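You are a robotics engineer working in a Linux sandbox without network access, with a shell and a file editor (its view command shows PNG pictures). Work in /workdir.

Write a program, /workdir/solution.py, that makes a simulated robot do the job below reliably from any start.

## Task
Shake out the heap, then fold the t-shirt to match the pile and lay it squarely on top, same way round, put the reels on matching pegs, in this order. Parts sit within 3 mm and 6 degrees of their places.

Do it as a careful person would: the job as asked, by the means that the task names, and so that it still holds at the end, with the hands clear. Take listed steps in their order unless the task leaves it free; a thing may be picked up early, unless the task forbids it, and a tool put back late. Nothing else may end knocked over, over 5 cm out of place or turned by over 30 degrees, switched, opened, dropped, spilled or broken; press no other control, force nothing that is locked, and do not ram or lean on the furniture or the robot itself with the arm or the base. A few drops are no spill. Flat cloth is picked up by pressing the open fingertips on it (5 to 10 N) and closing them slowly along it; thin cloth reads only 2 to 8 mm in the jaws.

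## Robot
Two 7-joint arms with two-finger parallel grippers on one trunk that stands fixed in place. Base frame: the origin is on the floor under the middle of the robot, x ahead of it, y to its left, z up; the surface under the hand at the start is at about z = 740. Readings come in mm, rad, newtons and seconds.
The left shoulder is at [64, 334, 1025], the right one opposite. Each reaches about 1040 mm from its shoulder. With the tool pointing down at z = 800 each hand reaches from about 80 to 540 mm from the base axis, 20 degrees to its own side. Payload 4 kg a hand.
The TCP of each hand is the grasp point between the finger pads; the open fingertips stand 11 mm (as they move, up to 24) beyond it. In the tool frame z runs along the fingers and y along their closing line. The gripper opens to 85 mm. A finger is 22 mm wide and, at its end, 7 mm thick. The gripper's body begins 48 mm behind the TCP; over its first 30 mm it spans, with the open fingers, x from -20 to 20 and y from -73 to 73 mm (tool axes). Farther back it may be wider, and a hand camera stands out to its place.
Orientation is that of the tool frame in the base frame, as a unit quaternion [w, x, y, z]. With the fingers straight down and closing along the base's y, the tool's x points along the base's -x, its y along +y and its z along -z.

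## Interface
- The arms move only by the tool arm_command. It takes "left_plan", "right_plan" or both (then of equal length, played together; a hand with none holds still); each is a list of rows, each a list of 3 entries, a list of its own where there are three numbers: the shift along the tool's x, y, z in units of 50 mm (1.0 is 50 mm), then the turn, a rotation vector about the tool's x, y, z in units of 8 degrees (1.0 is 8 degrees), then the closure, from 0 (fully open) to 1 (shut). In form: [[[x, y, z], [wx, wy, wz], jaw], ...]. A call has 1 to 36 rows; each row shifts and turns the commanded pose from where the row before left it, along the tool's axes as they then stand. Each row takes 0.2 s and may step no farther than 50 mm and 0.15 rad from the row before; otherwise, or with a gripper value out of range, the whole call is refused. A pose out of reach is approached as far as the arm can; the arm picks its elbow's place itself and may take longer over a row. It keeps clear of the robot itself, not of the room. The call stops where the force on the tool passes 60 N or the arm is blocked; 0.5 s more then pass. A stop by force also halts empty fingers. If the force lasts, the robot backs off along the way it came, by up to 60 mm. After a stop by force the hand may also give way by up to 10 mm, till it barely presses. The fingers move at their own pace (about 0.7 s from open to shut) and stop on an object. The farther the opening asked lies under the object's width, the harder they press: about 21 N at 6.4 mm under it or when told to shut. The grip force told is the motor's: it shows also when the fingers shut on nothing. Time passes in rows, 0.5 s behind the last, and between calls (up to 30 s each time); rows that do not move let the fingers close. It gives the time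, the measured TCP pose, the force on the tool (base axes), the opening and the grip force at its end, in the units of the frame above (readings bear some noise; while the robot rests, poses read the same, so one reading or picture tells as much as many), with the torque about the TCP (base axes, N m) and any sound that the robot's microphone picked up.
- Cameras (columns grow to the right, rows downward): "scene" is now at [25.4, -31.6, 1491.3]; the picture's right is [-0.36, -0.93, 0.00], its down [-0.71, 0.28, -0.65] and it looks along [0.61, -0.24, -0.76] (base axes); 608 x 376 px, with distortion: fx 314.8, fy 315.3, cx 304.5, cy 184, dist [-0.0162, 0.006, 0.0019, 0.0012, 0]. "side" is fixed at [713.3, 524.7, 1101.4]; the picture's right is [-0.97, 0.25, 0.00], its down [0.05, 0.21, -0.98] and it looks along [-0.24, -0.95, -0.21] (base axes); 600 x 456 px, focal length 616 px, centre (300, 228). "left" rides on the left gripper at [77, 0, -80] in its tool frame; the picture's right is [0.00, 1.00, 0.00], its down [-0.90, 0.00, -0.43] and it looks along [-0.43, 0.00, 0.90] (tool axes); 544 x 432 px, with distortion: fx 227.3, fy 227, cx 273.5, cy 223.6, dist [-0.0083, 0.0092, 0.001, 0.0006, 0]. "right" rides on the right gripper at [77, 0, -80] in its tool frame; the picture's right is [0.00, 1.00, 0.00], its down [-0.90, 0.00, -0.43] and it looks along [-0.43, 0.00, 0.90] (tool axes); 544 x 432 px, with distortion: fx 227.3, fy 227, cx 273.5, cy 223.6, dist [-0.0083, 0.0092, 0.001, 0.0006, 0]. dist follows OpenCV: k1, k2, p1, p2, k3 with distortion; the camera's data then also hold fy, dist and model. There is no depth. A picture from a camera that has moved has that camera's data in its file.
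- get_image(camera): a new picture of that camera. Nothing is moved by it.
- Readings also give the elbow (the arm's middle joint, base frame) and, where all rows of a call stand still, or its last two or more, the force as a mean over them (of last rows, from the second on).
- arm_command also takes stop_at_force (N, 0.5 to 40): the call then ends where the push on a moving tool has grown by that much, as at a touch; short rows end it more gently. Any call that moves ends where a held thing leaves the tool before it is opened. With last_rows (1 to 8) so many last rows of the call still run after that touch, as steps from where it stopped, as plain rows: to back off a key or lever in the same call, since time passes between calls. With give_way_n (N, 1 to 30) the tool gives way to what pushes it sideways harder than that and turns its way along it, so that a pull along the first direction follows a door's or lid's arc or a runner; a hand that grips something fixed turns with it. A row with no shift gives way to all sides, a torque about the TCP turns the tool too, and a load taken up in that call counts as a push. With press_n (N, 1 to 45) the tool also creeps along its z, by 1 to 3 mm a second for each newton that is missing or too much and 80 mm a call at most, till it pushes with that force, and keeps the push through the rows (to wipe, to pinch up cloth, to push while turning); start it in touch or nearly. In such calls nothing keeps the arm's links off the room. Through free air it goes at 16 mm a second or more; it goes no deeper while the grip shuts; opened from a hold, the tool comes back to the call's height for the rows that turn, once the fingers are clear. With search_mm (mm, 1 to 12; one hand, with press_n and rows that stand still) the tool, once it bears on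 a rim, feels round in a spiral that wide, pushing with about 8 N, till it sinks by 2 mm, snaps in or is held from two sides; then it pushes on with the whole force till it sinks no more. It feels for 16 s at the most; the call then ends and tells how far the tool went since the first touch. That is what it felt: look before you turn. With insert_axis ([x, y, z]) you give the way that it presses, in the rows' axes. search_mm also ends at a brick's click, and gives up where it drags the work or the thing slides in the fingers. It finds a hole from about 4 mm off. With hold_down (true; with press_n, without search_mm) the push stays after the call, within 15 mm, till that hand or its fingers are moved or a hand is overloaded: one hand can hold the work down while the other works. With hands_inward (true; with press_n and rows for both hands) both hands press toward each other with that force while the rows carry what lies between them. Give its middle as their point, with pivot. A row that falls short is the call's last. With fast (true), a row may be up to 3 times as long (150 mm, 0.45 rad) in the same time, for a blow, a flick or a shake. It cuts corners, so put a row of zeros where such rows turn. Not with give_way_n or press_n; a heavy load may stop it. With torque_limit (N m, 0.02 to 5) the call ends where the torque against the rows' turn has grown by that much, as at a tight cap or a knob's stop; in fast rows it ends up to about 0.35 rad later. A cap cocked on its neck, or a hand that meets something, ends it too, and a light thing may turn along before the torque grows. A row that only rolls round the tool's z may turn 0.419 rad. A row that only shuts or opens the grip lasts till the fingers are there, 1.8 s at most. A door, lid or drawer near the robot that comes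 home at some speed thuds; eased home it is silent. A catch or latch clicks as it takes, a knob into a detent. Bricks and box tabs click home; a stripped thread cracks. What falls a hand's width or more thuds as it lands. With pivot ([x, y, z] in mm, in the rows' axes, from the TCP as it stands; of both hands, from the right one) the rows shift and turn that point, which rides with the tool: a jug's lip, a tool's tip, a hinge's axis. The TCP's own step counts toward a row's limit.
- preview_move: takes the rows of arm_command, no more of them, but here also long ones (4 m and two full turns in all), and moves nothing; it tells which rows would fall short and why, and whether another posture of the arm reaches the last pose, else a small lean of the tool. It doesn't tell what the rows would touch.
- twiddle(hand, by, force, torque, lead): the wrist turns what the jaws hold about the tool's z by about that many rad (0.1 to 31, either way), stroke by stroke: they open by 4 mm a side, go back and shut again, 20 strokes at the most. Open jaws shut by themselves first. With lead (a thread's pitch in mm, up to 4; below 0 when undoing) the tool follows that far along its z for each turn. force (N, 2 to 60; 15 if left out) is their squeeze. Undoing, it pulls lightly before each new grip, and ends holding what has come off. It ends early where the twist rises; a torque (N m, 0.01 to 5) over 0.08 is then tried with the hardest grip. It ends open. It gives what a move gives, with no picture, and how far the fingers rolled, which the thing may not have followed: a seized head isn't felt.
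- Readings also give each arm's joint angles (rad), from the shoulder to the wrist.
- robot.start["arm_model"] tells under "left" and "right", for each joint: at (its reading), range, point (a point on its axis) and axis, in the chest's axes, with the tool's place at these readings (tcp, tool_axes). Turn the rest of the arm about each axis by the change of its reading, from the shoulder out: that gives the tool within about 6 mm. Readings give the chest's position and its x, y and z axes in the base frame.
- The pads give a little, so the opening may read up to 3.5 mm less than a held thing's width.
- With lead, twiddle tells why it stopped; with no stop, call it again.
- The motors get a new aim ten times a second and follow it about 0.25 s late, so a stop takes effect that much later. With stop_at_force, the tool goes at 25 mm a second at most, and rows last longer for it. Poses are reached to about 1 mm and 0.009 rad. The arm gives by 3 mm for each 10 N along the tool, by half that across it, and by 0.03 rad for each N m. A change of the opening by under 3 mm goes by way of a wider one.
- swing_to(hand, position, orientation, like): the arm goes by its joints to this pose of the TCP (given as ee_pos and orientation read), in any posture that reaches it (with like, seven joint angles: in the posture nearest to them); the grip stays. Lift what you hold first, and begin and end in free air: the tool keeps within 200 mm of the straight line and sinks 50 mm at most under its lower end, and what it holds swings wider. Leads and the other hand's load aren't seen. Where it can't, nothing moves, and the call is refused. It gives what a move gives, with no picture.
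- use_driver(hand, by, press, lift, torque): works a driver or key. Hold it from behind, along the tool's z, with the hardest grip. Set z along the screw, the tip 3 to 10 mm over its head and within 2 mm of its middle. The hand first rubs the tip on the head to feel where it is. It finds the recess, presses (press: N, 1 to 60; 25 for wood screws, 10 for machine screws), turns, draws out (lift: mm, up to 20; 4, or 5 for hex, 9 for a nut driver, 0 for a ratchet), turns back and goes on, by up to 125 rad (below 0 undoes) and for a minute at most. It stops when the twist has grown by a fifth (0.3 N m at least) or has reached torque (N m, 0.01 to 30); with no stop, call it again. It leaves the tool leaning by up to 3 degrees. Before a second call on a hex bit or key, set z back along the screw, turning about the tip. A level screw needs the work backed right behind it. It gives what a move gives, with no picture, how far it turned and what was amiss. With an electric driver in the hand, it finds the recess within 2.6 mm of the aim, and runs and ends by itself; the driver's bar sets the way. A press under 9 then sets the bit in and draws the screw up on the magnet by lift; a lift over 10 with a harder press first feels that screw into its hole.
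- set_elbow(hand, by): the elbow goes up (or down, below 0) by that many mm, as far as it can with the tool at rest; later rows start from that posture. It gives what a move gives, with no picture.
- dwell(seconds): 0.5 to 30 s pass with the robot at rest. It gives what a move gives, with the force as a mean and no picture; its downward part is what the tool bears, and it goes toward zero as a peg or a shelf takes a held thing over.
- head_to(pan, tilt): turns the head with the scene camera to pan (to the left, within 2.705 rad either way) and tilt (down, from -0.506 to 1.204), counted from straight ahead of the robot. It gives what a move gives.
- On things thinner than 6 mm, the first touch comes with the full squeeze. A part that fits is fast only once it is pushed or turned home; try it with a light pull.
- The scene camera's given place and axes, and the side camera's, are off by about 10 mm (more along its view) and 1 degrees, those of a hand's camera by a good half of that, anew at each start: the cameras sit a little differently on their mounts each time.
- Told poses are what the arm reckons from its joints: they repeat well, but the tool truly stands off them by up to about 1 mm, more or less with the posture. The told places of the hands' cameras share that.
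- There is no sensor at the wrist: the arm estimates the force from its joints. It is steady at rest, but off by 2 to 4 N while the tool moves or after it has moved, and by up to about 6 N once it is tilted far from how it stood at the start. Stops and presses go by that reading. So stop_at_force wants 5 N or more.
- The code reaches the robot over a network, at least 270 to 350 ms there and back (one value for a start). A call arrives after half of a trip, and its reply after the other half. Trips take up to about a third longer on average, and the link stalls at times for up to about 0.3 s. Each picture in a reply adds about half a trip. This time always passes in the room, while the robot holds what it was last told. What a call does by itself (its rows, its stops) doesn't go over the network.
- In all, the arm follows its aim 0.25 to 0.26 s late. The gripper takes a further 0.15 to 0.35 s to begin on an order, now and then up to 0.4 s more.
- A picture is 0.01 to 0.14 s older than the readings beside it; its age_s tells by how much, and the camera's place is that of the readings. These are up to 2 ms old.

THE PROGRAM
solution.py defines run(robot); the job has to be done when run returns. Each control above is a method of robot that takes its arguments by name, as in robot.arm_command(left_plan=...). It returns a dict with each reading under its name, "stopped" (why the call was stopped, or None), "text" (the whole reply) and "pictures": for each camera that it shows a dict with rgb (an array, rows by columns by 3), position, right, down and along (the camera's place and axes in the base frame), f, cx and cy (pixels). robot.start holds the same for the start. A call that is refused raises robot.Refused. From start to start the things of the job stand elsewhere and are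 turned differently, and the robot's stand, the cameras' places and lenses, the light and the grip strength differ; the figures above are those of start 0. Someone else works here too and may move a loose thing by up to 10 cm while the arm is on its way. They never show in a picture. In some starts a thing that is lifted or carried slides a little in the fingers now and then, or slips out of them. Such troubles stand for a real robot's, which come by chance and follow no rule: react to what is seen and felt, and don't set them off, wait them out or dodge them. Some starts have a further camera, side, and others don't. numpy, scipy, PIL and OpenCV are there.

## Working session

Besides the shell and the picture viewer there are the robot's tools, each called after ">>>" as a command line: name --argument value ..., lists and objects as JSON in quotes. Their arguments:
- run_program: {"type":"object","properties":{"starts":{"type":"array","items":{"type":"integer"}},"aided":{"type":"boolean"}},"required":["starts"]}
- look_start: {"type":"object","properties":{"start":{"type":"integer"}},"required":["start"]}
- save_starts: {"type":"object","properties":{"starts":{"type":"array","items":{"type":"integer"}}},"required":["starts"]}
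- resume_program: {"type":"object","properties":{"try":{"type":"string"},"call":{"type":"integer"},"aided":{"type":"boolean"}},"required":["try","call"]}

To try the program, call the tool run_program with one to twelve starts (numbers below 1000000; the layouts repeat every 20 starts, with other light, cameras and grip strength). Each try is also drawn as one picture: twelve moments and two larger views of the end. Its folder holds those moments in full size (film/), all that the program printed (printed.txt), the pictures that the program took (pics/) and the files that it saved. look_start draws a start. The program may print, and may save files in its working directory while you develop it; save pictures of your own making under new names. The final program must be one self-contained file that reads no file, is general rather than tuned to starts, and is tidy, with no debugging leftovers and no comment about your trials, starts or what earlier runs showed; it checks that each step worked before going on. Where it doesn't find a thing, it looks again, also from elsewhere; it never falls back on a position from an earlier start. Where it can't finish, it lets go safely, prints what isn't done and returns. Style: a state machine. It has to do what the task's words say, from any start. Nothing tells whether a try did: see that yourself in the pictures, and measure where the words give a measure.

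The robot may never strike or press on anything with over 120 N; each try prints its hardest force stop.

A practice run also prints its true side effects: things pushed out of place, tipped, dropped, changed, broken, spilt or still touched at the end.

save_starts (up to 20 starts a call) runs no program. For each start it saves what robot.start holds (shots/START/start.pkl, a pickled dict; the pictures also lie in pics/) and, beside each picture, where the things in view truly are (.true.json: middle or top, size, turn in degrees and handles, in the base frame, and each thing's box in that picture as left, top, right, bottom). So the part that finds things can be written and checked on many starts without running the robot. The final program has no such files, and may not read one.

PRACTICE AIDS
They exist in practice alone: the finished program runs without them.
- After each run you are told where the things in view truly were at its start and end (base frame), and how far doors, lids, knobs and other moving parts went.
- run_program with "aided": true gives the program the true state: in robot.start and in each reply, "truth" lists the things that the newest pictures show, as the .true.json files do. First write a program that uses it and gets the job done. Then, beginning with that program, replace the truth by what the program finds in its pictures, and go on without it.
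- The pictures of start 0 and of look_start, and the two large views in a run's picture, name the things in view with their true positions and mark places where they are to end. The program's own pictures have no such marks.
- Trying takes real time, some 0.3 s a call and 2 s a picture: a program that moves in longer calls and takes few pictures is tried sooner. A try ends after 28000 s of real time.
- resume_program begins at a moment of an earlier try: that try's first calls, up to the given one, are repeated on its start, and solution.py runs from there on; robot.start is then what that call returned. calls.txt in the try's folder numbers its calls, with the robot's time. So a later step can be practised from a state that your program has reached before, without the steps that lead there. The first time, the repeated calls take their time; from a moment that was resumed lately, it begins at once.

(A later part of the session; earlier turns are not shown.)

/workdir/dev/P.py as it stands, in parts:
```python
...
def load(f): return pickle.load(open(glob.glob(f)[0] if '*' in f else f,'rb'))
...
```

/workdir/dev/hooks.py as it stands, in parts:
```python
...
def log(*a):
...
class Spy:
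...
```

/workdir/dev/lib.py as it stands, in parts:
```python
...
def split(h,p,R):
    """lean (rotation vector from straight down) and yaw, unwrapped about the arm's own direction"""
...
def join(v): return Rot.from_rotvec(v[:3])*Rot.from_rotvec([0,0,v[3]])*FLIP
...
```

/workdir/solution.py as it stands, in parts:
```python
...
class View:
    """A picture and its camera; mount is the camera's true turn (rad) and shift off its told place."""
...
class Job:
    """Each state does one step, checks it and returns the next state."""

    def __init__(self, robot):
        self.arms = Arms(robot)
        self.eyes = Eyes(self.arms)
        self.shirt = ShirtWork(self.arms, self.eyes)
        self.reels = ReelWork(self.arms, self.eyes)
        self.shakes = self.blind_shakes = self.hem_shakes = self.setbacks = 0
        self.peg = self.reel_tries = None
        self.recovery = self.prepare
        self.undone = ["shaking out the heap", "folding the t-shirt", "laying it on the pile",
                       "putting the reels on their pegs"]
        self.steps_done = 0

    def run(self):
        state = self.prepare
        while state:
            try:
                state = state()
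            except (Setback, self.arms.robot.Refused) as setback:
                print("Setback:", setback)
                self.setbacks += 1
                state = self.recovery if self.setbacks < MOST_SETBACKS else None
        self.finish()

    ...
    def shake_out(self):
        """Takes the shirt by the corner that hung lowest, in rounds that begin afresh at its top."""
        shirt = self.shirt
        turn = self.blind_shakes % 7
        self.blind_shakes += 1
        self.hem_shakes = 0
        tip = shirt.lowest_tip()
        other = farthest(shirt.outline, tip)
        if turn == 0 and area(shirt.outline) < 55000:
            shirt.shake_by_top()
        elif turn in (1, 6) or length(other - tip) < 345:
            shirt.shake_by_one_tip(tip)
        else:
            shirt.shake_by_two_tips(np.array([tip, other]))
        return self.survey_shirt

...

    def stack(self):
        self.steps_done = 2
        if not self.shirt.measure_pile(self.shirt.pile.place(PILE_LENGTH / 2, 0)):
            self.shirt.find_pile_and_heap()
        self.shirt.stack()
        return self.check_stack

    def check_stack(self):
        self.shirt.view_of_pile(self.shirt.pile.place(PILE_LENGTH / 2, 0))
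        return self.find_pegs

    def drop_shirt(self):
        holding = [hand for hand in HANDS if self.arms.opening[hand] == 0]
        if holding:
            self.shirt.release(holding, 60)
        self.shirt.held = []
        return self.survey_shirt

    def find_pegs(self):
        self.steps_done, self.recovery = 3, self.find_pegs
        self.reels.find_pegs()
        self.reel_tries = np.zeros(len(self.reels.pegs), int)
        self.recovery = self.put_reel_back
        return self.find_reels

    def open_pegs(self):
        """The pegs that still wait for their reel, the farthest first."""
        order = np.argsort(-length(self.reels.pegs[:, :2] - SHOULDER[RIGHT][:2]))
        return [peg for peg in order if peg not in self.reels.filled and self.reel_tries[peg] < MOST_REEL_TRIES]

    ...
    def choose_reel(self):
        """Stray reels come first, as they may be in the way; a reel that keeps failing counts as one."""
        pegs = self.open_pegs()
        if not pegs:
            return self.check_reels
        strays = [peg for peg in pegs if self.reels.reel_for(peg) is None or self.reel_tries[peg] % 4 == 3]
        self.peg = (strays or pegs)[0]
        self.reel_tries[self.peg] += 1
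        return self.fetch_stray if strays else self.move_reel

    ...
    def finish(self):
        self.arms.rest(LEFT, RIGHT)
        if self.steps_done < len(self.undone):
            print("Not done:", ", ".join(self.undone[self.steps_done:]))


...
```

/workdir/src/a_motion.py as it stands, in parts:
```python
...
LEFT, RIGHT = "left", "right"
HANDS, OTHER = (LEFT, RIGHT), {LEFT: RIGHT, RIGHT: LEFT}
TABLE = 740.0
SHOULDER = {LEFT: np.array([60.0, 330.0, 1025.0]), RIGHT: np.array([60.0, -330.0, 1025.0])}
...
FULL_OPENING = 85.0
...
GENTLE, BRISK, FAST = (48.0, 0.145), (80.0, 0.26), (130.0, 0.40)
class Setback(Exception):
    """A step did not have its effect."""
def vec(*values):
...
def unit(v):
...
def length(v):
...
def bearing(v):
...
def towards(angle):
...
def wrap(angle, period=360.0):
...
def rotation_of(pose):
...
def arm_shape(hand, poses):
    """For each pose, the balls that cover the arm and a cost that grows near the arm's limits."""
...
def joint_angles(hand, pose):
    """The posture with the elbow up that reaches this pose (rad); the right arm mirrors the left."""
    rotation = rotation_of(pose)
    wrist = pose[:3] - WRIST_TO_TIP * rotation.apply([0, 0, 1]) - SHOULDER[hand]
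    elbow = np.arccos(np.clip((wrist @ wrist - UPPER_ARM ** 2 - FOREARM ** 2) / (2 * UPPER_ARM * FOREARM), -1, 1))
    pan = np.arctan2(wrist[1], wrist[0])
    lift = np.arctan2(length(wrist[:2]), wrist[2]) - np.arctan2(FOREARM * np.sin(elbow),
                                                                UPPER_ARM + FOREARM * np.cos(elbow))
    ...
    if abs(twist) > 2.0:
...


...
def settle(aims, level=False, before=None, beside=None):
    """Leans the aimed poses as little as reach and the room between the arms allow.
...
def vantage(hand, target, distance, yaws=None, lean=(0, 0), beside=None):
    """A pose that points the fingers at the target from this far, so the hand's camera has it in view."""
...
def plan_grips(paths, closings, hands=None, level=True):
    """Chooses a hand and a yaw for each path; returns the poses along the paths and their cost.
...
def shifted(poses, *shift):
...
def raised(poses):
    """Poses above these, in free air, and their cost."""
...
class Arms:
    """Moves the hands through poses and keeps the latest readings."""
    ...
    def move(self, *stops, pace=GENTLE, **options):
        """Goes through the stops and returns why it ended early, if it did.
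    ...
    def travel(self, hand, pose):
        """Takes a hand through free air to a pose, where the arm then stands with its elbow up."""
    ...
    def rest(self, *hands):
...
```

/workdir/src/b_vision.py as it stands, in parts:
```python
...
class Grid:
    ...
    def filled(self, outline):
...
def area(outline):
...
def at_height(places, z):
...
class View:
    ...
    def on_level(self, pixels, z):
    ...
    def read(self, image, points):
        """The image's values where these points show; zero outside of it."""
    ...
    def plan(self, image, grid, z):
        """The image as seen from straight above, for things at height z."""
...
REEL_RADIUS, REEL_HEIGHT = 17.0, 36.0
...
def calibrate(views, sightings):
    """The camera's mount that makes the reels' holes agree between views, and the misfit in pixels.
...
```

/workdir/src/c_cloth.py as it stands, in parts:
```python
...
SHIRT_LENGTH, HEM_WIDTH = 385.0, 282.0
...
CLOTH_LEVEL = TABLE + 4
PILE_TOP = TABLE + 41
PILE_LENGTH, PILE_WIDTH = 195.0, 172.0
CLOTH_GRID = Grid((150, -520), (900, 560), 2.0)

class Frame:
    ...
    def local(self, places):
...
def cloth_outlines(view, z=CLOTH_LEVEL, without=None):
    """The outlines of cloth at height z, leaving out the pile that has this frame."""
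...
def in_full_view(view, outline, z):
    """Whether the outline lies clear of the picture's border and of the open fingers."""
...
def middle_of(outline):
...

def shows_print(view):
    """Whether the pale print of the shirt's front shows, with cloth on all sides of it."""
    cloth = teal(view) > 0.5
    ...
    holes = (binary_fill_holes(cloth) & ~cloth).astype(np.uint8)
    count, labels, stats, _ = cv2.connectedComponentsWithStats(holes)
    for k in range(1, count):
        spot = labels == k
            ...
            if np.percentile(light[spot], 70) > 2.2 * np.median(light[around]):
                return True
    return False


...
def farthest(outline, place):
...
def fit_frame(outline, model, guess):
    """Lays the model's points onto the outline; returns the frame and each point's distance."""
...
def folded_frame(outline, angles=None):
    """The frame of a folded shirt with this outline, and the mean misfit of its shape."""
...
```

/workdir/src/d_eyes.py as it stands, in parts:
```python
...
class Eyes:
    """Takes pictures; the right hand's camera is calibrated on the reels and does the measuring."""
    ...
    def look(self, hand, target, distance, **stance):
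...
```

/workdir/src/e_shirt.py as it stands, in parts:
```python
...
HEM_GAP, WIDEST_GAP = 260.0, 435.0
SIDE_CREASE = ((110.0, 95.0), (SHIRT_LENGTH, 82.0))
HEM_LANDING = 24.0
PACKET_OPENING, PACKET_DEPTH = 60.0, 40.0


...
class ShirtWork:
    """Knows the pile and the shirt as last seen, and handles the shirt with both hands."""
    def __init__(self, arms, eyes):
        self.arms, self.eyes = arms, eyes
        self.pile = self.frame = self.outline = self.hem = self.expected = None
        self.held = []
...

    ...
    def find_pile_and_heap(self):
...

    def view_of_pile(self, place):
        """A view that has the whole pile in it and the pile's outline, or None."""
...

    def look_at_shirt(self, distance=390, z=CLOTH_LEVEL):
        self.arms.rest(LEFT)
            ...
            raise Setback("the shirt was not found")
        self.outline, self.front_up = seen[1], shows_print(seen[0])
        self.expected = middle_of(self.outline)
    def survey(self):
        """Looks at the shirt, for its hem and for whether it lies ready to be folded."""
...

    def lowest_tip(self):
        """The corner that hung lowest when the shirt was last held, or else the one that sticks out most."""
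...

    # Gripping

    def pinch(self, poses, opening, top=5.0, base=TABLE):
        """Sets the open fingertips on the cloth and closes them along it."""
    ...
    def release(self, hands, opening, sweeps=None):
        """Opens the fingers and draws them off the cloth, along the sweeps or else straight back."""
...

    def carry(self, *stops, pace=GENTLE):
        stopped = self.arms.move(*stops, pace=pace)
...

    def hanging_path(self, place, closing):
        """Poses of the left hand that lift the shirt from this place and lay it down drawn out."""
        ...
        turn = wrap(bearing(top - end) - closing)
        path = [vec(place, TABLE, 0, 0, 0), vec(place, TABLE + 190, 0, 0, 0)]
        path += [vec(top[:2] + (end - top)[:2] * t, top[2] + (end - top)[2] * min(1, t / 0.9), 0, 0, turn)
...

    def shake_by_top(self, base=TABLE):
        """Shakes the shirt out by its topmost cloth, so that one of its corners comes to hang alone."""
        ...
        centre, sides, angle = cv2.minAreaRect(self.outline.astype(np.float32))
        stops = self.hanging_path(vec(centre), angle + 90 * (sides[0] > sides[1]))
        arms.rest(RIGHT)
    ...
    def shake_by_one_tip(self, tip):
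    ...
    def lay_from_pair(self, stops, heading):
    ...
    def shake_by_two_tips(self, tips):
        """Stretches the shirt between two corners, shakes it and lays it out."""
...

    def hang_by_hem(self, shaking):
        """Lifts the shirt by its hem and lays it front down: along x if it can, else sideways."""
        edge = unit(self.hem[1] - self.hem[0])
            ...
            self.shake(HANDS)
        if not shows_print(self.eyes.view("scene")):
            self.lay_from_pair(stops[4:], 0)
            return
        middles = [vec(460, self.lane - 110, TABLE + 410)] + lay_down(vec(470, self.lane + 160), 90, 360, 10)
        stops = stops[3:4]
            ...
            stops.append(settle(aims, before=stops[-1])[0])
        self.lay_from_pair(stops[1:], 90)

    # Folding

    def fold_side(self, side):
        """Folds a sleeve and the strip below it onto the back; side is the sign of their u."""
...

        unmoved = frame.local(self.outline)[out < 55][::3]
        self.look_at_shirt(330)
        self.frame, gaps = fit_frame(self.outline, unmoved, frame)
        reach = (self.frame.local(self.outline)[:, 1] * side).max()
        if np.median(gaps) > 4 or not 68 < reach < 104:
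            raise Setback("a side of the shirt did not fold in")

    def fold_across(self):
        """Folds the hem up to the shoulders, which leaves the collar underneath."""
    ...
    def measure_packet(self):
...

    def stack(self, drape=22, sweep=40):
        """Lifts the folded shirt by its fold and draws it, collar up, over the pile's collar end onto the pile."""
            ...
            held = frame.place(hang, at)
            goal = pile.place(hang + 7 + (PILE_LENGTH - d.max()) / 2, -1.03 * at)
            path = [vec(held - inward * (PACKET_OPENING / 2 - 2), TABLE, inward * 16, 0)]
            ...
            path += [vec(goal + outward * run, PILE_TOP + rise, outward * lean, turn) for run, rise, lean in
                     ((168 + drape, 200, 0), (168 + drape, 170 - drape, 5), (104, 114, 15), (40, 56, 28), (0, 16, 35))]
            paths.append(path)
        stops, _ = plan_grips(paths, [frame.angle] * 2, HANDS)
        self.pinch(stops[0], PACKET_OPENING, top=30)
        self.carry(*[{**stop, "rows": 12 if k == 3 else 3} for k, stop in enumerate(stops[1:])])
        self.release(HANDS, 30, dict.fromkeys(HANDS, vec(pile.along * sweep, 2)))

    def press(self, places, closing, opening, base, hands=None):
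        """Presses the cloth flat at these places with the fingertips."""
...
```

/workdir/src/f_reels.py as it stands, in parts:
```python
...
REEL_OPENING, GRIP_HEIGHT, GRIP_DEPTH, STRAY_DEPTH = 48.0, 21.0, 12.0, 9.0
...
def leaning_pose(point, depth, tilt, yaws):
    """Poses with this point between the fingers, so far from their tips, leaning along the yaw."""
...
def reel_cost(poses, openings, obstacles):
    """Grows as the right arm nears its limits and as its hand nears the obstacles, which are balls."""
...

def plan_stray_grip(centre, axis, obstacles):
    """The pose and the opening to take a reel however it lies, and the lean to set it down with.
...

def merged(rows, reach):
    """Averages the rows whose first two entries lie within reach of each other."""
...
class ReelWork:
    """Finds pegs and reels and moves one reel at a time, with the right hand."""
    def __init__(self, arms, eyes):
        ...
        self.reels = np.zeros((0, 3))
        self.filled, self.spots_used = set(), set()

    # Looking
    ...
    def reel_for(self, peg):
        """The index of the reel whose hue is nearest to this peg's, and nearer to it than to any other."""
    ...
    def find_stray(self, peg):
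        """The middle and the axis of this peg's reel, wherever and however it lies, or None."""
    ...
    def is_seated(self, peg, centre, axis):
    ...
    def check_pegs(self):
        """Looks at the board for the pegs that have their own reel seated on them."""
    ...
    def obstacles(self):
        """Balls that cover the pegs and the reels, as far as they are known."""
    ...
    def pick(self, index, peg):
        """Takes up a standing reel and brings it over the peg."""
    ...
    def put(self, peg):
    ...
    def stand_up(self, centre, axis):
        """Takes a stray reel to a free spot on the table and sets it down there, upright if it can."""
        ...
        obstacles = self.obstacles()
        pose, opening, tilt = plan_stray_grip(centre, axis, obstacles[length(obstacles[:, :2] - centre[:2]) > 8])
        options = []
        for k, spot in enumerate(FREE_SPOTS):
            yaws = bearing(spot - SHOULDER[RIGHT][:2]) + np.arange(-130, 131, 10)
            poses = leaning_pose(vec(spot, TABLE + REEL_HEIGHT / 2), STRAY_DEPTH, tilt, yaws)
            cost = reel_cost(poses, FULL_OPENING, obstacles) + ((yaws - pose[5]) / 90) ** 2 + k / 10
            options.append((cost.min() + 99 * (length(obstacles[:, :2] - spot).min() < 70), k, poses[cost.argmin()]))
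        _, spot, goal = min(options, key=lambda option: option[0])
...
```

```bash
cd /workdir; cat dev/exp12.py dev/hooks.py dev/P.py dev/m.py dev/ov.py dev/crop.py dev/exp14.py
```

```text
MOST_SHAKES,MOST_SETBACKS=9,5
def wrapm(cls,name):
    f=getattr(cls,name)
    def g(self,*a,**k):
        log('=='+name,*[np.round(x).astype(int).tolist() for x in a if isinstance(x,np.ndarray)]); SPY.tag=name
        try: return f(self,*a,**k)
        except Setback as x: log('SETBACK',x); raise
    setattr(cls,name,g)
V=START%4
_stack=ShirtWork.stack
def stack(w):
    a=w.arms; P=w.pile; log('VAR',V,'pile',P.place(97.5,0).round(),round(P.angle),'packet',np.ptp(w.frame.local(w.outline),axis=0).round())
    _stack(w,drape=22 if START%8<4 else 8,sweep=45 if V!=3 else 20); log('LAID',SPY.shirt())
    w.view_of_pile(P.place(97.5,0))
    if V>0:
        w.press([P.place(165,-62),P.place(165,62)],P.angle,26,PILE_TOP,HANDS); SPY.tag='pressed'; w.view_of_pile(P.place(97.5,0))
    SPY.tag='side'; c=vec(P.place(97,0),790); w.eyes.look(RIGHT,c,170,yaws=[P.angle-90],lean=62*towards(P.angle-90))
    log('END',SPY.shirt(),[(t['centre'],t['yaw']) for t in SPY.truth or [] if 'folded' in t['name']]); SPY.cloth=False
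ShirtWork.stack=stack
_across=ShirtWork.fold_across
def fold_across(w):
    f=w.frame
    if START%2: [w.press([f.place(d,0)],f.angle+90,52,TABLE,[RIGHT]) for d in (75,120)]; SPY.tag='patted'; w.look_at_shirt(330)
    SPY.tag='across'; _across(w)
ShirtWork.fold_across=fold_across
for n in 'shake_by_top shake_by_one_tip shake_by_two_tips hang_by_hem fold_side fold_across measure_packet stack'.split(): wrapm(ShirtWork,n)
for n in 'find_pegs find_reels pick put put_back'.split(): wrapm(ReelWork,n)
def run(robot):
    global SPY
    SPY=Spy(robot); j=Job(SPY)
    _c=j.eyes.calibrate
    def cal():
        m=_c(); pickle.dump(j.eyes.mounts[RIGHT],open('mount.pkl','wb')); return m
    j.eyes.calibrate=cal; j.run()
    log('REELS',j.reels.pegs.round(1).tolist(),[(t['name'][:3],t['centre'],t['tilt']) for t in SPY.truth if 'reel' in t['name']])
import os, re, time, pickle
START=int((re.search(r'start(\d+)',os.getcwd()) or [0,0])[1])
CALLS=[]
def log(*a):
    with open('log.txt','a') as f: print(*a,file=f)
def swivel(h,r):
    q=r[h+'_orientation']; w=np.array(r[h+'_ee_pos'])-Rotation.from_quat([*q[1:],q[0]]).apply([0,0,310])-SHOULDER[h]; a=unit(w); up=unit(vec(0,0,1)-a*a[2]); e=np.array(r[h+'_elbow'])-SHOULDER[h]
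    return np.degrees(np.arctan2(e@np.cross(up,a),e@up))
class Spy:
    cloth=True
    def __init__(s,robot):
        s._r=robot; s.start=robot.start; s.Refused=robot.Refused; s.n=0; s.k=0; s.t0=time.time(); s.last=robot.start; s.truth=robot.start.get('truth'); s.tag=''
    def shirt(s):
        t=[t for t in s.truth or [] if 'mended' in t['name']]
        return t[0] if t else None
    def __getattr__(s,name):
        def call(**k):
            import sys
            fr=sys._getframe(1); names=[]
            while fr and len(names)<3:
                if fr.f_code.co_name not in('move','<lambda>','run'): names.append(fr.f_code.co_name)
                fr=fr.f_back
            c0=time.process_time()
            try: r=getattr(s._r,name)(**k)
            except s.Refused as e:
                log('REFUSED',name,str(e)[:300]); raise
            s.n+=1; s.truth=r.get('truth') or s.truth
            if name=='get_image':
                s.k+=1; cam=k['camera']; fn=f'p{s.k:02d}_{cam}_{s.tag or names[-1]}.pkl'
                CALLS.append(None); pickle.dump(dict(pic=r['pictures'][cam],truth=s.truth,r={k:v for k,v in s.last.items() if k not in('pictures','arm_model')}),open(fn,'wb'))
                log(f'#{s.n}',fn); return r
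            if name=='preview_move': return r
            CALLS.append((name,k,{x:v for x,v in r.items() if x not in('pictures','arm_model')})); pickle.dump(CALLS,open('calls.pk','wb')) if len(CALLS)%10==0 else 0
            s.last=r; f=lambda v:','.join(str(int(round(x))) for x in v); t=s.shirt() if s.cloth else None
            hs=[h for h in('left','right') if h+'_plan' in k or k.get('hand')==h]
            log(f"#{s.n} t={r['clock']} R{time.time()-s.t0:.0f} {'<'.join(names[:2])}",*[f"{h[0]}:{f(r[h+'_ee_pos'])} w{r[h+'_grip_width']} F{f(r[h+'_contact_force'])} e{swivel(h,r):.0f}" for h in hs],(r['stopped'] or '')[:90].replace('the force on the tool changed','F'),*[l[:260] for l in r['text'].split('\n') if 'reach' in l or 'sound' in l or 'meet' in l],
                ('| '+' '.join(f(p) for p in t['own_corners']+[t['neck']])+f" o{t['lies_open']} z{t['top_z']:.0f}") if t else '')
            return r
        return call
import glob,pickle,time,sys
for f in sorted(glob.glob('/workdir/src/[a-z]_*.py')): exec(compile(open(f).read(),f,'exec'))
def load(f): return pickle.load(open(glob.glob(f)[0] if '*' in f else f,'rb'))
def tr(d,name): return [t for t in d['truth'] or [] if name in t['name']]
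def mosaic(ims,cols,out):
    h=max(i.shape[0] for i in ims); w=max(i.shape[1] for i in ims); o=np.zeros((h*((len(ims)-1)//cols+1),w*cols,3),np.uint8)
    for k,i in enumerate(ims): o[k//cols*h:k//cols*h+i.shape[0],k%cols*w:k%cols*w+i.shape[1]]=i
    cv2.imwrite(out,o[:,:,::-1])
from P import *
# m.py out cols res x0:x1:y0:y1 files  (ortho views of right-hand pictures, mount taken from the run)
import os
out,cols,res=sys.argv[1],int(sys.argv[2]),float(sys.argv[3]); x0,x1,y0,y1=map(float,sys.argv[4].split(':')[:4]); ims=[]
for f in sys.argv[5:]:
    d=load(f); mf=os.path.dirname(f)+'/mount.pkl'; g=Grid((x0,y0),(x1,y1),res)
    if '_right_' in f:
        v=View(d['pic'],load(mf) if os.path.exists(mf) else np.zeros(6)); im=np.ascontiguousarray(v.plan(v.rgb,g,746)[::-1,::-1]); px=lambda p:(int((y1-p[1])/res),int((x1-p[0])/res))
    else:
        v=View(d['pic']); t=tr(d,'mended'); c=np.array(t[0]['centre']) if t else vec(500,0,800); u=v.pixels(c); h,w=g.shape; s=w/(v.focal[0]*480/length(c-v.place))
        im=cv2.warpAffine(v.rgb,np.array([[s,0,w/2-s*u[0]],[0,s,h/2-s*u[1]]]),(w,h),flags=cv2.INTER_CUBIC); px=lambda p:tuple(((v.pixels(np.array(p))-u)*s+(w/2,h/2)).astype(int).tolist())
    im=np.clip(im.astype(float)*150/np.percentile(im,75).clip(60),0,255).astype(np.uint8)
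    for t in tr(d,'mended'):
        for p,n in zip(t['own_corners'],'HhSs'): cv2.circle(im,px(p),2,(255,0,0),-1)
    cv2.putText(im,f.split('start')[1].split('_')[0],(3,12),0,0.45,(255,255,0)); ims.append(im)
mosaic(ims,cols,out)
from P import *
import os
# ov.py out files : ortho view in the frame of the pile as measured before stacking, pile outline in red, +15 mm in yellow
ims=[]
for f in sys.argv[3:]:
    dd=os.path.dirname(f); m=load(dd+'/mount.pkl'); d=load(f); v=View(d['pic'],m)
    b=load(sorted(glob.glob(dd+'/p*_right_view_of_pile.pkl'))[0]); vb=View(b['pic'],m); c=np.array(tr(b,'folded')[0]['centre'][:2])
    o=min(cloth_outlines(vb,PILE_TOP-13),key=lambda o:length(middle_of(o)-c)); P,mis=folded_frame(o)
    D,U=np.meshgrid(np.arange(-40,240,.9),np.arange(130,-130,-.9),indexing='ij'); pl=P.place(D[...,None],U[...,None])
    im=v.read(v.rgb,at_height(pl,PILE_TOP+10)); im=np.clip(im.astype(float)*150/np.percentile(im,75).clip(60),0,255).astype(np.uint8)
    px=lambda L:np.stack([(130-L[:,1])/.9,(L[:,0]+40)/.9],-1).astype(np.int32)
    cv2.polylines(im,[px(P.local(o))],True,(255,0,0),1)
    for t in tr(d,'mended'):
        for p in px(P.local(np.array(t['corners'])[:,:2])): cv2.circle(im,tuple(p.tolist()),2,(255,255,0),-1)
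        cv2.circle(im,tuple(px(P.local(np.array([t['neck'][:2]])))[0].tolist()),2,(255,0,255),-1)
        oo=min(cloth_outlines(v,PILE_TOP+10),key=lambda o:length(middle_of(o)-c)); F,mis=folded_frame(oo,[P.angle]); L=P.local(oo)
        print(dd[-2:],'truth c',P.local(np.array(t['centre'][:2])).round(),'neck',P.local(np.array(t['neck'][:2])).round(),'top',t['top_z'],'| fit c',P.local(F.place(97.5,0)).round(),'ang',round(wrap(F.angle-P.angle),1),'mis',round(mis,1),'box',L.min(0).round(),L.max(0).round(),'pile0',P.local(c).round(),P.local(o).min(0).round(),P.local(o).max(0).round(),'pile1',P.local(np.array(tr(d,'folded')[0]['centre'][:2])).round(),tr(d,'folded')[0]['yaw']-tr(b,'folded')[0]['yaw'])
    cv2.putText(im,f.split('start')[1].split('_')[0],(3,12),0,0.45,(255,255,0)); ims.append(im)
mosaic(ims,int(sys.argv[2]),sys.argv[1])
from P import *
# crop.py out cols size span files : crops round the shirt (truth centre), span in mm
out,cols,n,span=sys.argv[1],int(sys.argv[2]),int(sys.argv[3]),float(sys.argv[4]); ims=[]
for f in sys.argv[5:]:
    d=load(f); v=View(d['pic']); t=tr(d,'mended'); c=np.array(t[0]['centre']) if t else vec(500,0,800); u=v.pixels(c); s=n/(v.focal[0]*span/length(c-v.place))
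    im=cv2.warpAffine(v.rgb,np.array([[s,0,n/2-s*u[0]],[0,s,n/2-s*u[1]]]),(n,n),flags=cv2.INTER_CUBIC)
    im=np.clip(im.astype(float)*150/np.percentile(im,75).clip(60),0,255).astype(np.uint8)
    cv2.putText(im,f.split('start')[1].split('_')[0],(3,12),0,0.45,(255,255,0)); ims.append(im)
mosaic(ims,cols,out)
def wrapm(cls,name):
    f=getattr(cls,name)
    def g(self,*a,**k):
        log('=='+name,*[np.round(x,1).tolist() for x in a]); SPY.tag=name
        try:
            r=f(self,*a,**k)
            if name in('find_stray','stand_up','check_pegs'): log('->',name,r and [x.round(2).tolist() for x in r],sorted(map(int,self.filled)),[(t['name'][:3],[int(c) for c in t['centre']],t['tilt']) for t in SPY.truth if 'reel' in t['name'] and (t['tilt']%180 or t['centre'][2]!=758) and length(self.pegs[:,:2]-t['centre'][:2]).min()>4])
            return r
        except Setback as x: log('SETBACK',x); raise
    setattr(cls,name,g)
for n in 'find_pegs find_reels pick put put_back find_stray stand_up check_pegs'.split(): wrapm(ReelWork,n)
RNG=np.random.default_rng(START); DROPS=[0,set()]
_carry=ReelWork.carry
def carry(w,p,q):
    if SPY.tag=='pick' and J.peg not in DROPS[1] and RNG.random()<.55:
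        DROPS[1].add(J.peg); f=RNG.uniform(0.05,.95)**.6; p,q=unwound(RIGHT,p),unwound(RIGHT,q)
        w.arms.move({RIGHT:p},{RIGHT:p+(q-p)*f},{RIGHT:q,'open':42},pace=WITH_REEL); log('DROPPED',round(f,2)); raise Setback('dropped')
    _carry(w,p,q)
ReelWork.carry=carry
def run(robot):
    global SPY,J
    SPY=Spy(robot); SPY.cloth=False; J=j=Job(SPY)
    def prep():
        j.arms.rest(LEFT); j.reels.middle=j.eyes.calibrate(); pickle.dump(j.eyes.mounts[RIGHT],open('mount.pkl','wb')); return j.find_pegs
    j.prepare=prep; j.run(); pickle.dump(j.reels.pegs,open('pegs.pkl','wb'))
    log('DONE',j.steps_done,j.setbacks,j.reel_tries)
```

```bash
cd /workdir; cp -r src src_013; python3 - <<'EOF'
import re
def sub(f,a,b):
    s=open(f).read(); assert s.count(a)==1,(f,a,s.count(a)); open(f,'w').write(s.replace(a,b))
c='src/c_cloth.py'
sub(c,'''def shows_print(view):
    """Whether the pale print of the shirt's front shows, with cloth on all sides of it."""''','''def find_print(view):
    """The pixel where the pale print of the shirt's front shows, with cloth on all sides of it, or None."""''')
sub(c,'count, labels, stats, _ = cv2','count, labels, stats, middles = cv2')
sub(c,'''                return True
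    return False
''','''                return middles[k]
    return None
''')
sub(c,'''PILE_TOP = TABLE + 41
''','''PILE_TOP = TABLE + 41
PILE_LEVEL, STACK_LEVEL = PILE_TOP - 13, PILE_TOP + 10
''')
e='src/e_shirt.py'
sub(e,'''SIDE_CREASE = ((110.0, 95.0), (SHIRT_LENGTH, 82.0))
HEM_LANDING = 24.0
PACKET_OPENING, PACKET_DEPTH = 60.0, 40.0
''','''SIDE_CREASE = ((110.0, 89.0), (SHIRT_LENGTH, 86.0))
HEM_LANDING = 30.0
PACKET_OPENING, PACKET_DEPTH = 60.0, 40.0
PRINT_ON_STACK = (137.0, 0.0)
''')
sub(e,'''        self.pile = self.frame = self.outline''','''        self.pile = self.bare_pile = self.frame = self.outline''')
s=open(e).read()
a=s.index('    def view_of_pile'); b=s.index('    def look_at_shirt')
s=s[:a]+'''    def view_of_pile(self, hand, place, z):
        """A view that has the whole pile in it and the pile's outline at height z, or None."""
        self.arms.rest(OTHER[hand])
        for _ in range(3):
            outward = bearing(place - SHOULDER[hand][:2])
            view = self.eyes.look(hand, vec(place - 30 * towards(outward), PILE_TOP), 280, yaws=[outward],
                                  lean=15 * towards(outward))
            outlines = cloth_outlines(view, z)
            if not outlines:
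                return None
            outline = min(outlines, key=lambda o: length(middle_of(o) - place))
            if in_full_view(view, outline, z):
                return view, outline
            place = middle_of(outline)
        return None

    def measure_pile(self, place):
        seen = self.view_of_pile(RIGHT, place, PILE_LEVEL)
        if seen:
            frame, misfit = folded_frame(seen[1])
            if misfit < 3.8:
                self.pile = frame
                return True
        return False

    def find_pile_again(self):
        if not self.measure_pile(self.pile.place(PILE_LENGTH / 2, 0)):
            self.find_pile_and_heap()

    def pile_from_above(self, z):
        """The left hand's view of the pile and its outline; the camera's error is the same each time."""
        seen = self.view_of_pile(LEFT, self.pile.place(PILE_LENGTH / 2, 0), z)
        if seen is None:
            raise Setback("the pile does not show from above")
        return seen

'''+s[b:]
open(e,'w').write(s)
sub(e,'seen[1], shows_print(seen[0])','seen[1], find_print(seen[0]) is not None')
sub(e,'if not shows_print(self.eyes.view("scene")):\n            self.lay_from_pair(stops[4:], 0)\n            return\n','if find_print(self.eyes.view("scene")) is None:\n            self.lay_from_pair(stops[4:], 0)\n            return True\n')
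sub(e,'''        self.lay_from_pair(stops[1:], 90)
''','''        self.lay_from_pair(stops[1:], 90)
        return False
''')
sub(e,'''    def hang_by_hem(self, shaking):
        """Lifts the shirt by its hem and lays it front down: along x if it can, else sideways."""''','''    def hang_by_hem(self, shaking):
        """Lifts the shirt by its hem and lays it front down; tells whether along x, or else sideways."""''')
sub(e,'''    # Gripping
''','''    def sleeve_tips(self):
        """The outermost cloth on both sides at the collar's end of a shirt that was laid along x."""
        near = self.outline[self.outline[:, 0] < self.outline[:, 0].min() + SHIRT_LENGTH / 2]
        return near[[near[:, 1].argmin(), near[:, 1].argmax()]]

    # Gripping
''')
sub(e,'''    def carry(self, *stops, pace=GENTLE):''','''    def set_down(self):
        """Lowers whatever cloth the hands still hold onto the free middle of the table, and lets it go."""
        poses = self.arms.poses([hand for hand in HANDS if self.arms.opening[hand] == 0])
        if poses:
            middle = np.mean([pose[:2] for pose in poses.values()], 0)
            high = max(pose[2] for pose in poses.values()) + 30
            self.expected = vec(480, self.lane)
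            for place, z in ((middle, high), (self.expected, high), (self.expected, TABLE + 45)):
                aims = {hand: vec(place + 0.85 * (pose[:2] - middle), z, pose[3:]) for hand, pose in poses.items()}
                self.arms.move(settle(aims)[0])
            self.release(list(poses), 60)
        self.held = []

    def carry(self, *stops, pace=GENTLE):''')
sub(e,'''    def hanging_path(self, place, closing):''','''    def hanging_path(self, place, closing, rise=190):''')
sub(e,'vec(place, TABLE + 190, 0, 0, 0)]','vec(place, TABLE + rise, 0, 0, 0)]')
sub(e,'''    def shake_by_top(self, base=TABLE):''','''    def shake_by_top(self, base=TABLE, rise=190):''')
sub(e,'angle + 90 * (sides[0] > sides[1]))','angle + 90 * (sides[0] > sides[1]), rise)')
sub(e,'not 68 < reach < 104','not 66 < reach < 104')
s=open(e).read()
a=s.index('    def press(self')
s=s[:a].rstrip()+'''

    def check_stack(self):
        """Whether the shirt is on the pile at all, and whether it lies there squarely and front up."""
        view, self.outline = self.pile_from_above(STACK_LEVEL)
        spot = find_print(view)
        if spot is None:
            return area(self.outline) > 0.96 * area(self.bare_pile), False
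        pile, _ = folded_frame(self.bare_pile, [self.pile.angle])
        stack, misfit = folded_frame(self.outline, [pile.angle])
        below, above = pile.local(self.bare_pile), pile.local(self.outline)
        overhang = vec(above.max(0) - below.max(0), below.min(0) - above.min(0)).max()
        shift = length(stack.place(PILE_LENGTH / 2, 0) - pile.place(PILE_LENGTH / 2, 0))
        stray = np.abs(pile.local(view.on_level(spot, STACK_LEVEL + 8)) - PRINT_ON_STACK)
        return True, (abs(wrap(stack.angle - pile.angle)) < 6 and shift < 12 and overhang < 17 and misfit < 4.5
                      and np.all(stray < (32, 22)))
'''
open(e,'w').write(s)
sub(e,'''    def fold_across(self):''','''    def pat_sleeves(self):
        """Presses the folded-in sleeves flat with the open fingertips."""
        arms, frame = self.arms, self.frame
        for d in (75, 120):
            poses = plan_grips([[vec(frame.place(d, 0), TABLE, 0, 0, 0)]], [frame.angle + 90], [RIGHT])[0][0]
            above = raised(poses)[0]
            if length(arms.pose(RIGHT) - above[RIGHT]) > 70:
                arms.travel(RIGHT, above[RIGHT])
            arms.move({**shifted(poses, 0, 0, 45), "open": 52, "rows": 4})
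            arms.move({**poses, "rows": 3}, stop_at_force=5)
            arms.move({**shifted(poses, 0, 0, 45), "rows": 3}, above)
        self.follow_shirt(frame.local(self.outline)[::3])

    def fold_across(self):''')
sub(e,'''        unmoved = frame.local(self.outline)[out < 55][::3]
        self.look_at_shirt(330)
        self.frame, gaps = fit_frame(self.outline, unmoved, frame)
        reach = (self.frame.local(self.outline)[:, 1] * side).max()
        if np.median(gaps) > 4 or not 66 < reach < 104:
''','''        self.follow_shirt(frame.local(self.outline)[out < 55][::3])
        if not 66 < (self.frame.local(self.outline)[:, 1] * side).max() < 104:
''')
sub(e,'''    def lowest_tip(self):''','''    def follow_shirt(self, unmoved):
        """Looks again and takes the shirt's frame from the part of its outline that should not have changed."""
        self.look_at_shirt(330)
        self.frame, gaps = fit_frame(self.outline, unmoved, self.frame)
        if np.median(gaps) > 4:
            raise Setback("the shirt was pulled out of shape")

    def lowest_tip(self):''')
sub(e,'def stack(self, drape=22, sweep=40):','def stack(self):')
sub(e,'hang + 7 + (PILE_LENGTH','hang + 10 + (PILE_LENGTH')
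sub(e,'((168 + drape, 200, 0), (168 + drape, 170 - drape, 5), (104, 114, 15), (40, 56, 28), (0, 16, 35))]','((190, 200, 0), (190, 148, 5), (104, 114, 15), (40, 56, 28), (0, 16, 35))]')
sub(e,'''        self.pinch(stops[0], PACKET_OPENING, top=30)
''','''        for pose in stops[-1].values():
            pose[2] = PILE_TOP + 9 + np.abs(rotation_of(pose).as_matrix()[2, :2]) @ (11, 22)
        self.pinch(stops[0], PACKET_OPENING, top=30)
''')
sub(e,'vec(pile.along * sweep, 2)','vec(pile.along * 45, 5)')

f='src/f_reels.py'
s=open(f).read()
a=s.index('def plan_stray_grip'); b=s.index('def merged')
s=s[:a]+'''def plan_stray_grip(centre, axis, obstacles, tried):
    """The pose and the opening to take a reel however it lies, and the lean to set it down with.

    Held across its axis, the reel is stood upright by that lean; held otherwise, it is only moved.
    Poses like those that were tried before are avoided."""
    yaws = bearing(centre - SHOULDER[RIGHT]) + np.arange(-135, 136, 3)
    skew = np.degrees(np.arcsin(np.abs(towards(yaws + 90) @ axis[:2])))
    askew = np.minimum(skew, 90 - skew)
    openings = towards(skew) @ (2 * REEL_RADIUS, REEL_HEIGHT) + 10 + askew / 4
    turn = wrap(60 - np.degrees(np.arctan2(axis[2], towards(yaws) @ axis[:2])), 180) + 30
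    plans = []
    for tilt, offset in itertools.product((-30, -22, -12, 0, 12, 24, 36, 46, 56), (0, -7, 7)):
        poses = leaning_pose(centre + offset * at_height(towards(yaws), 0), STRAY_DEPTH, tilt, yaws)
        standing = np.clip(tilt + turn, -24, 56)
        short = np.abs(tilt + turn - standing)
        stands = (short < 24) & (skew < 16)
        cost = (np.maximum(*[reel_cost(poses, openings - closed, obstacles) for closed in (0, 6 + askew / 2)])
                + np.minimum((askew / 5) ** 2, 10) + (tilt / 40) ** 2 + abs(offset) / 3
                + np.where(stands, (short / 10) ** 2, 9) + sum(12 * (length(poses - pose) < 22) for pose in tried))
        k = np.argmin(cost)
        plans.append((cost[k], poses[k], openings[k], standing[k] if stands[k] else tilt))
    return min(plans, key=lambda plan: plan[0])[1:]


'''+s[b:]
open(f,'w').write(s)
sub(f,'''        self.filled, self.spots_used = set(), set()
''','''        self.filled, self.spots_used, self.grips_tried = set(), set(), []
''')
sub(f,'''        pose, opening, tilt = plan_stray_grip(centre, axis, obstacles[length(obstacles[:, :2] - centre[:2]) > 8])
''','''        others = obstacles[length(obstacles[:, :2] - centre[:2]) > 8]
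        pose, opening, tilt = plan_stray_grip(centre, axis, others, self.grips_tried)
        self.grips_tried.append(pose)
        held_axis = rotation_of(pose).inv().apply(axis)
''')
sub(f,'''            yaws = bearing(spot - SHOULDER[RIGHT][:2]) + np.arange(-130, 131, 10)
''','''            outward = unit(spot - SHOULDER[RIGHT][:2])
            yaws = bearing(outward) + np.arange(-130, 131, 10)
''')
sub(f,'''            cost = reel_cost(poses, FULL_OPENING, obstacles) + ((yaws - pose[5]) / 90) ** 2 + k / 10
''','''            cost = (reel_cost(poses, FULL_OPENING, obstacles) + ((yaws - pose[5]) / 90) ** 2 + k / 10
                    + 6 * (rotation_of(poses).apply(held_axis)[:, :2] @ outward) ** 2)
''')
EOF
cat > src/g_job.py <<'EOF'


# ---------------------------------------------------------------------------------------------
# The job as a state machine
# ---------------------------------------------------------------------------------------------

MOST_SHAKES, MOST_STACKINGS, MOST_REEL_TRIES, MOST_SETBACKS = 48, 4, 12, 30
STEPS = SHAKING, FOLDING, STACKING, PEGGING = (
    "shaking out the heap", "folding the t-shirt", "laying it squarely on the pile", "putting the reels on their pegs")


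class Job:
    """Each state does one step, checks it and returns the next state."""

    def __init__(self, robot):
        self.arms = Arms(robot)
        self.eyes = Eyes(self.arms)
        self.shirt = ShirtWork(self.arms, self.eyes)
        self.reels = ReelWork(self.arms, self.eyes)
        self.done = set()
        self.shakes = self.round = self.hem_hangs = self.stackings = self.setbacks = 0
        self.laid_straight = False
        self.peg = self.reel_tries = None
        self.recovery, self.free_hands = self.prepare, self.shirt.set_down

    def run(self):
        state, failures = self.prepare, (Setback, self.arms.robot.Refused)
        while state:
            try:
                state = state()
            except failures as failure:
                print("Setback:", failure)
                self.setbacks += 1
                with contextlib.suppress(*failures):
                    self.free_hands()
                state = self.recovery if self.setbacks < MOST_SETBACKS else None
        with contextlib.suppress(*failures):
            self.arms.rest(LEFT, RIGHT)
        if len(self.done) < len(STEPS):
            print("Not done:", ", ".join(step for step in STEPS if step not in self.done))

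    def prepare(self):
        self.arms.rest(LEFT)
        self.reels.middle = self.eyes.calibrate()
        self.shirt.find_pile_and_heap()
        return self.survey_shirt

    # The shirt

    def survey_shirt(self):
        self.done, self.recovery = set(), self.survey_shirt
        self.shirt.survey()
        laid_straight, self.laid_straight = self.laid_straight, False
        if self.shirt.frame and self.shakes:
            return self.fold_sides
        self.shakes += 1
        if self.shakes > MOST_SHAKES:
            return None
        if laid_straight:
            return self.shake_by_sleeves
        if self.shirt.hem is not None and self.shakes > 1 and self.hem_hangs < 4:
            return self.lay_flat
        return self.shake_out

    def shake_out(self):
        """Takes the shirt by the corner that hung lowest, in rounds that begin afresh at its top."""
        shirt, turn = self.shirt, self.round
        self.round, self.hem_hangs = (turn + 1) % 7, 0
        tip = shirt.lowest_tip()
        other = farthest(shirt.outline, tip)
        if turn == 0 and area(shirt.outline) < 55000:
            shirt.shake_by_top()
        elif turn in (1, 6) or length(other - tip) < 345:
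            shirt.shake_by_one_tip(tip)
        else:
            shirt.shake_by_two_tips(np.array([tip, other]))
        return self.survey_shirt

    def lay_flat(self):
        self.round = 2
        self.hem_hangs += 1
        self.laid_straight = self.shirt.hang_by_hem(shaking=self.hem_hangs > 1)
        return self.survey_shirt

    def shake_by_sleeves(self):
        """Pleats that stay when the shirt hangs by its hem fall out when it hangs the other way up."""
        self.shirt.shake_by_two_tips(self.shirt.sleeve_tips())
        return self.survey_shirt

    def fold_sides(self):
        self.done.add(SHAKING)
        self.round = self.hem_hangs = 0
        self.shirt.fold_side(1)
        self.shirt.fold_side(-1)
        self.shirt.pat_sleeves()
        return self.fold_across

    def fold_across(self):
        self.shirt.fold_across()
        self.shirt.measure_packet()
        self.done.add(FOLDING)
        return self.stack

    def stack(self):
        self.shirt.find_pile_again()
        self.shirt.bare_pile = self.shirt.pile_from_above(PILE_LEVEL)[1]
        self.shirt.stack()
        self.stackings += 1
        return self.check_stack

    def check_stack(self):
        self.recovery = self.check_stack
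        on_pile, neat = self.shirt.check_stack()
        if neat:
            self.done.add(STACKING)
        if neat or self.stackings >= MOST_STACKINGS:
            return self.find_pegs
        return self.take_off_pile if on_pile else self.survey_shirt

    def take_off_pile(self):
        self.shirt.shake_by_top(base=PILE_TOP, rise=400)
        self.round, self.recovery = 1, self.survey_shirt
        self.shirt.find_pile_again()
        return self.survey_shirt

    # The reels

    def find_pegs(self):
        self.recovery, self.free_hands = self.find_pegs, self.reels.put_back
        self.arms.rest(LEFT)
        self.reels.find_pegs()
        self.reel_tries = np.zeros(len(self.reels.pegs), int)
        self.recovery = self.find_reels
        return self.find_reels

    def open_pegs(self):
        """The pegs that still wait for their reel, the farthest first."""
        order = np.argsort(-length(self.reels.pegs[:, :2] - SHOULDER[RIGHT][:2]))
        return [peg for peg in order if peg not in self.reels.filled and self.reel_tries[peg] < MOST_REEL_TRIES]

    def find_reels(self):
        self.reels.find_reels(self.open_pegs())
        return self.choose_reel

    def choose_reel(self):
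        """Stray reels come first, as they may be in the way; a reel that keeps failing counts as one."""
        pegs = self.open_pegs()
        if not pegs:
            return self.check_reels
        strays = [peg for peg in pegs if self.reels.reel_for(peg) is None or self.reel_tries[peg] % 4 == 3]
        self.peg = (strays or pegs)[0]
        self.reel_tries[self.peg] += 1
        return self.fetch_stray if strays else self.move_reel

    def move_reel(self):
        self.reels.pick(self.reels.reel_for(self.peg), self.peg)
        self.reels.put(self.peg)
        return self.choose_reel

    def fetch_stray(self):
        found = self.reels.find_stray(self.peg)
        if found is None:
            self.reel_tries[self.peg] += MOST_REEL_TRIES // 3
        elif self.reels.is_seated(self.peg, *found):
            self.reels.filled.add(self.peg)
        else:
            self.reels.stand_up(*found)
        return self.find_reels

    def check_reels(self):
        self.reels.check_pegs()
        if self.open_pegs():
            return self.find_reels
        if len(self.reels.filled) == len(self.reels.pegs):
            self.done.add(PEGGING)
        return None


def run(robot):
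    Job(robot).run()
EOF
sed -i '1i import contextlib' src/a_motion.py
grep -h SETBACK runs/012*/log.txt runs/011*/log.txt | sort | uniq -c; ls runs | tail -30 | tr '\n' ' '; ls runs/012_start40 | tr '\n' ' ' | cut -c1-1500
```

```text
      2 SETBACK a side of the shirt did not fold in
      2 SETBACK the folded shirt does not match the pile
      3 SETBACK the reel did not go onto its peg
      3 SETBACK the reel is not where it was
012_start49 012_start51 012_start52 012_start54 012_start56 012_start59 013_start0 013_start1 013_start10 013_start11 013_start2 013_start3 013_start4 013_start5 013_start6 013_start7 013_start8 013_start9 014_start12 014_start13 014_start14 014_start15 014_start16 014_start17 014_start18 014_start19 014_start20 014_start22 014_start27 014_start51 calls.pk calls.txt film film.png log.txt mount.pkl p01_right_calibrate.pkl p02_right_calibrate.pkl p03_right_calibrate.pkl p04_right_calibrate.pkl p05_right_calibrate.pkl p06_scene_prepare.pkl p07_right_view_of_pile.pkl p08_right_look_at_shirt.pkl p09_right_shake_by_top.pkl p10_right_shake_by_one_tip.pkl p11_right_shake_by_two_tips.pkl p12_right_shake_by_two_tips.pkl p13_scene_hang_by_hem.pkl p14_right_hang_by_hem.pkl p15_scene_hang_by_hem.pkl p16_right_hang_by_hem.pkl p17_right_fold_side.pkl p18_right_fold_side.pkl p19_right_measure_packet.pkl p20_right_measure_packet.pkl p21_right_stack.pkl p22_right_side.pkl p23_right_side.pkl p24_right_find_pegs.pkl p25_right_find_pegs.pkl p26_right_find_pegs.pkl p27_right_find_reels.pkl p28_right_find_reels.pkl p29_right_pick.pkl p30_right_put.pkl p31_right_pick.pkl p32_right_put.pkl p33_right_pick.pkl p34_right_put.pkl p35_right_pick.pkl p36_right_put.pkl p37_right_pick.pkl p38_right_put.pkl p39_right_pick.pkl p40_right_put.pkl p41_right_put.pkl pics printed.txt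 solution.py 
```

```bash
cd /workdir; python3 - <<'EOF'
def sub(f,a,b):
    s=open(f).read(); assert s.count(a)==1,(f,a,s.count(a)); open(f,'w').write(s.replace(a,b))
sub('src/a_motion.py','''        rotation = rotation_of(pose)
        x, y, z, w = rotation.as_quat().tolist()
''','''        if self.pose(hand)[2] < TABLE + 70:
            self.move(raised(self.poses([hand]))[0])
        rotation = rotation_of(pose)
        x, y, z, w = rotation.as_quat().tolist()
''')
EOF
cat > dev/exp15.py <<'EOF'
MOST_SHAKES,MOST_SETBACKS,MOST_STACKINGS=12,6,2
def wrapm(cls,name):
    f=getattr(cls,name)
    def g(self,*a,**k):
        log('=='+name,*[np.round(x).astype(int).tolist() for x in a if isinstance(x,np.ndarray)]); SPY.tag=name
        try:
            r=f(self,*a,**k)
            if name in('check_stack','hang_by_hem'): log('->',name,r)
            return r
        except Setback as x: log('SETBACK',x); raise
    setattr(cls,name,g)
_check=ShirtWork.check_stack
def check_stack(w):
    P=w.pile; log('LAID',SPY.shirt()); r=_check(w); pickle.dump((w.bare_pile,w.outline,P.origin,P.angle),open(f'check{SPY.k}.pkl','wb'))
    SPY.tag='after'; w.view_of_pile(RIGHT,P.place(97.5,0),PILE_LEVEL)
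    SPY.tag='side'; c=vec(P.place(97,0),790); w.eyes.look(RIGHT,c,170,yaws=[P.angle-90],lean=62*towards(P.angle-90))
    log('END',SPY.shirt(),[(t['centre'],t['yaw']) for t in SPY.truth or [] if 'folded' in t['name']])
    return r
ShirtWork.check_stack=check_stack
for n in 'shake_by_top shake_by_one_tip shake_by_two_tips hang_by_hem fold_side pat_sleeves fold_across measure_packet find_pile_again stack check_stack set_down'.split(): wrapm(ShirtWork,n)
for n in 'find_pegs find_reels pick put put_back find_stray stand_up check_pegs'.split(): wrapm(ReelWork,n)
def run(robot):
    global SPY
    SPY=Spy(robot); j=Job(SPY)
    _c=j.eyes.calibrate
    def cal():
        m=_c(); pickle.dump(j.eyes.mounts[RIGHT],open('mount.pkl','wb')); return m
    j.eyes.calibrate=cal; j.run()
    log('REELS',j.done,j.shakes,j.setbacks,j.reels.pegs.round(1).tolist(),[(t['name'][:3],t['centre'],t['tilt']) for t in SPY.truth or [] if 'reel' in t['name']])
EOF
cat src/[a-z]_*.py dev/hooks.py dev/exp15.py > solution.py; python3 -m pyflakes solution.py 2>&1 | head; cd dev; cat fake.py; cat > tmp.py <<'EOF'
from P import *
for f in sorted(glob.glob('../runs/012*/p*_right_stack.pkl')+glob.glob('../runs/012*/p*_right_pressed.pkl')):
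    d=load(f); v=View(d['pic']); print(f[8:],find_print(v))
for f in sorted(glob.glob('../runs/012*/p*_right_view_of_pile.pkl')):
    d=load(f); v=View(d['pic']); print(f[8:],find_print(v),end=' ')
t=time.process_time(); ob=np.array([(700,-424,770,5.),(752,-424,770,5)])
print(plan_stray_grip(vec(720,-450,769),unit(vec(1,1,0)),ob,[]),time.process_time()-t)
for c in [(423,260),(423,389),(690,260),(690,389),(560,330)]:
    c=vec(c); o=bearing(c-SHOULDER[LEFT][:2]); p=vantage(LEFT,vec(c-30*towards(o),PILE_TOP),280,yaws=[o],lean=15*towards(o)); print(c,p.round(),arm_shape(LEFT,p[None])[1].round(1))
EOF
python3 tmp.py
```

```text
python3.13: No module named pyflakes
# kinematic stand-in for catching slips of the pen before a real run
import pickle,numpy as np,copy
from scipy.spatial.transform import Rotation as Rot
class Fake:
    class Refused(Exception): pass
    def __init__(s,truths,pic):
        s.start=pickle.load(open('/workdir/shots/12/start.pkl','rb')); s.r=dict(s.start); s.truths=truths; s.pic=pic; s.start['truth']=truths(0); s.k=0
    def arm_command(s,**k):
        r=dict(s.r); r['stopped']=None; r['text']=''
        for h in('left','right'):
            if h+'_plan' in k:
                p=np.array(r[h+'_ee_pos'],float); q=r[h+'_orientation']; R=Rot.from_quat([*q[1:],q[0]]); m=3 if k.get('fast') else 1
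                assert len(k[h+'_plan'])<=36
                for sh,t,j in k[h+'_plan']:
                    assert np.linalg.norm(sh)<=m and np.linalg.norm(t)*8<=np.degrees(0.15*m),(sh,t)
                    p=p+R.apply(np.array(sh)*50); R=R*Rot.from_rotvec(np.radians(np.array(t)*8))
                q=R.as_quat(); r[h+'_ee_pos']=p.tolist(); r[h+'_orientation']=[q[3],*q[:3]]; r[h+'_grip_width']=max(3,85*(1-j)); n=len(k[h+'_plan'])
        r['clock']=round(r['clock']+0.2*n+0.9,1); r['truth']=s.truths(s.k); s.r=r; return r
    def swing_to(s,hand,position,orientation,like=None):
        s.r=dict(s.r); s.r[hand+'_ee_pos']=position; s.r[hand+'_orientation']=orientation; return s.r
    def head_to(s,**k): return s.r
    def get_image(s,camera): s.k+=1; return dict(s.r,pictures={camera:s.pic},truth=s.truths(s.k))
012_start40/p21_right_stack.pkl None
012_start41/p22_right_stack.pkl [251.07554945 164.64148352]
012_start41/p23_right_pressed.pkl [249.9076087  164.31929348]
012_start45/p20_right_stack.pkl [265.61232877 159.35342466]
012_start45/p21_right_pressed.pkl [266.02338377 160.17881706]
012_start48/p20_right_stack.pkl [244.45929339 161.77572965]
012_start51/p22_right_stack.pkl None
012_start51/p23_right_pressed.pkl None
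012_start52/p19_right_stack.pkl [261.16713881 153.1898017 ]
012_start54/p23_right_stack.pkl [266.45571429 172.34714286]
012_start54/p24_right_pressed.pkl [264.758967   173.20946915]
012_start40/p07_right_view_of_pile.pkl [430.51102941 263.39705882] 012_start41/p07_right_view_of_pile.pkl None 012_start43/p07_right_view_of_pile.pkl [410.         293.36293436] 012_start45/p07_right_view_of_pile.pkl None 012_start47/p07_right_view_of_pile.pkl None 012_start48/p07_right_view_of_pile.pkl None 012_start49/p07_right_view_of_pile.pkl None 012_start51/p07_right_view_of_pile.pkl None 012_start52/p07_right_view_of_pile.pkl None 012_start54/p07_right_view_of_pile.pkl None 012_start56/p07_right_view_of_pile.pkl None 012_start59/p07_right_view_of_pile.pkl None (array([ 720.        , -450.        ,  760.        ,    0.        ,
         -0.        ,  -46.30484647]), np.float64(47.0911223636183), 0) 0.08201874100000006
[423. 260.] [ 426.  277. 1059.   -7.   -2.  -11.] [0.]
[423. 389.] [ 425.  373. 1059.   -7.    2.    9.] [0.1]
[690. 260.] [ 588.  271. 1051.   15.   -2.   -6.] [0.]
[690. 389.] [5.880e+02 3.790e+02 1.051e+03 1.500e+01 1.000e+00 5.000e+00] [0.]
[560. 330.] [ 504.  308. 1059.    5.    4.    0.] [0.]
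```

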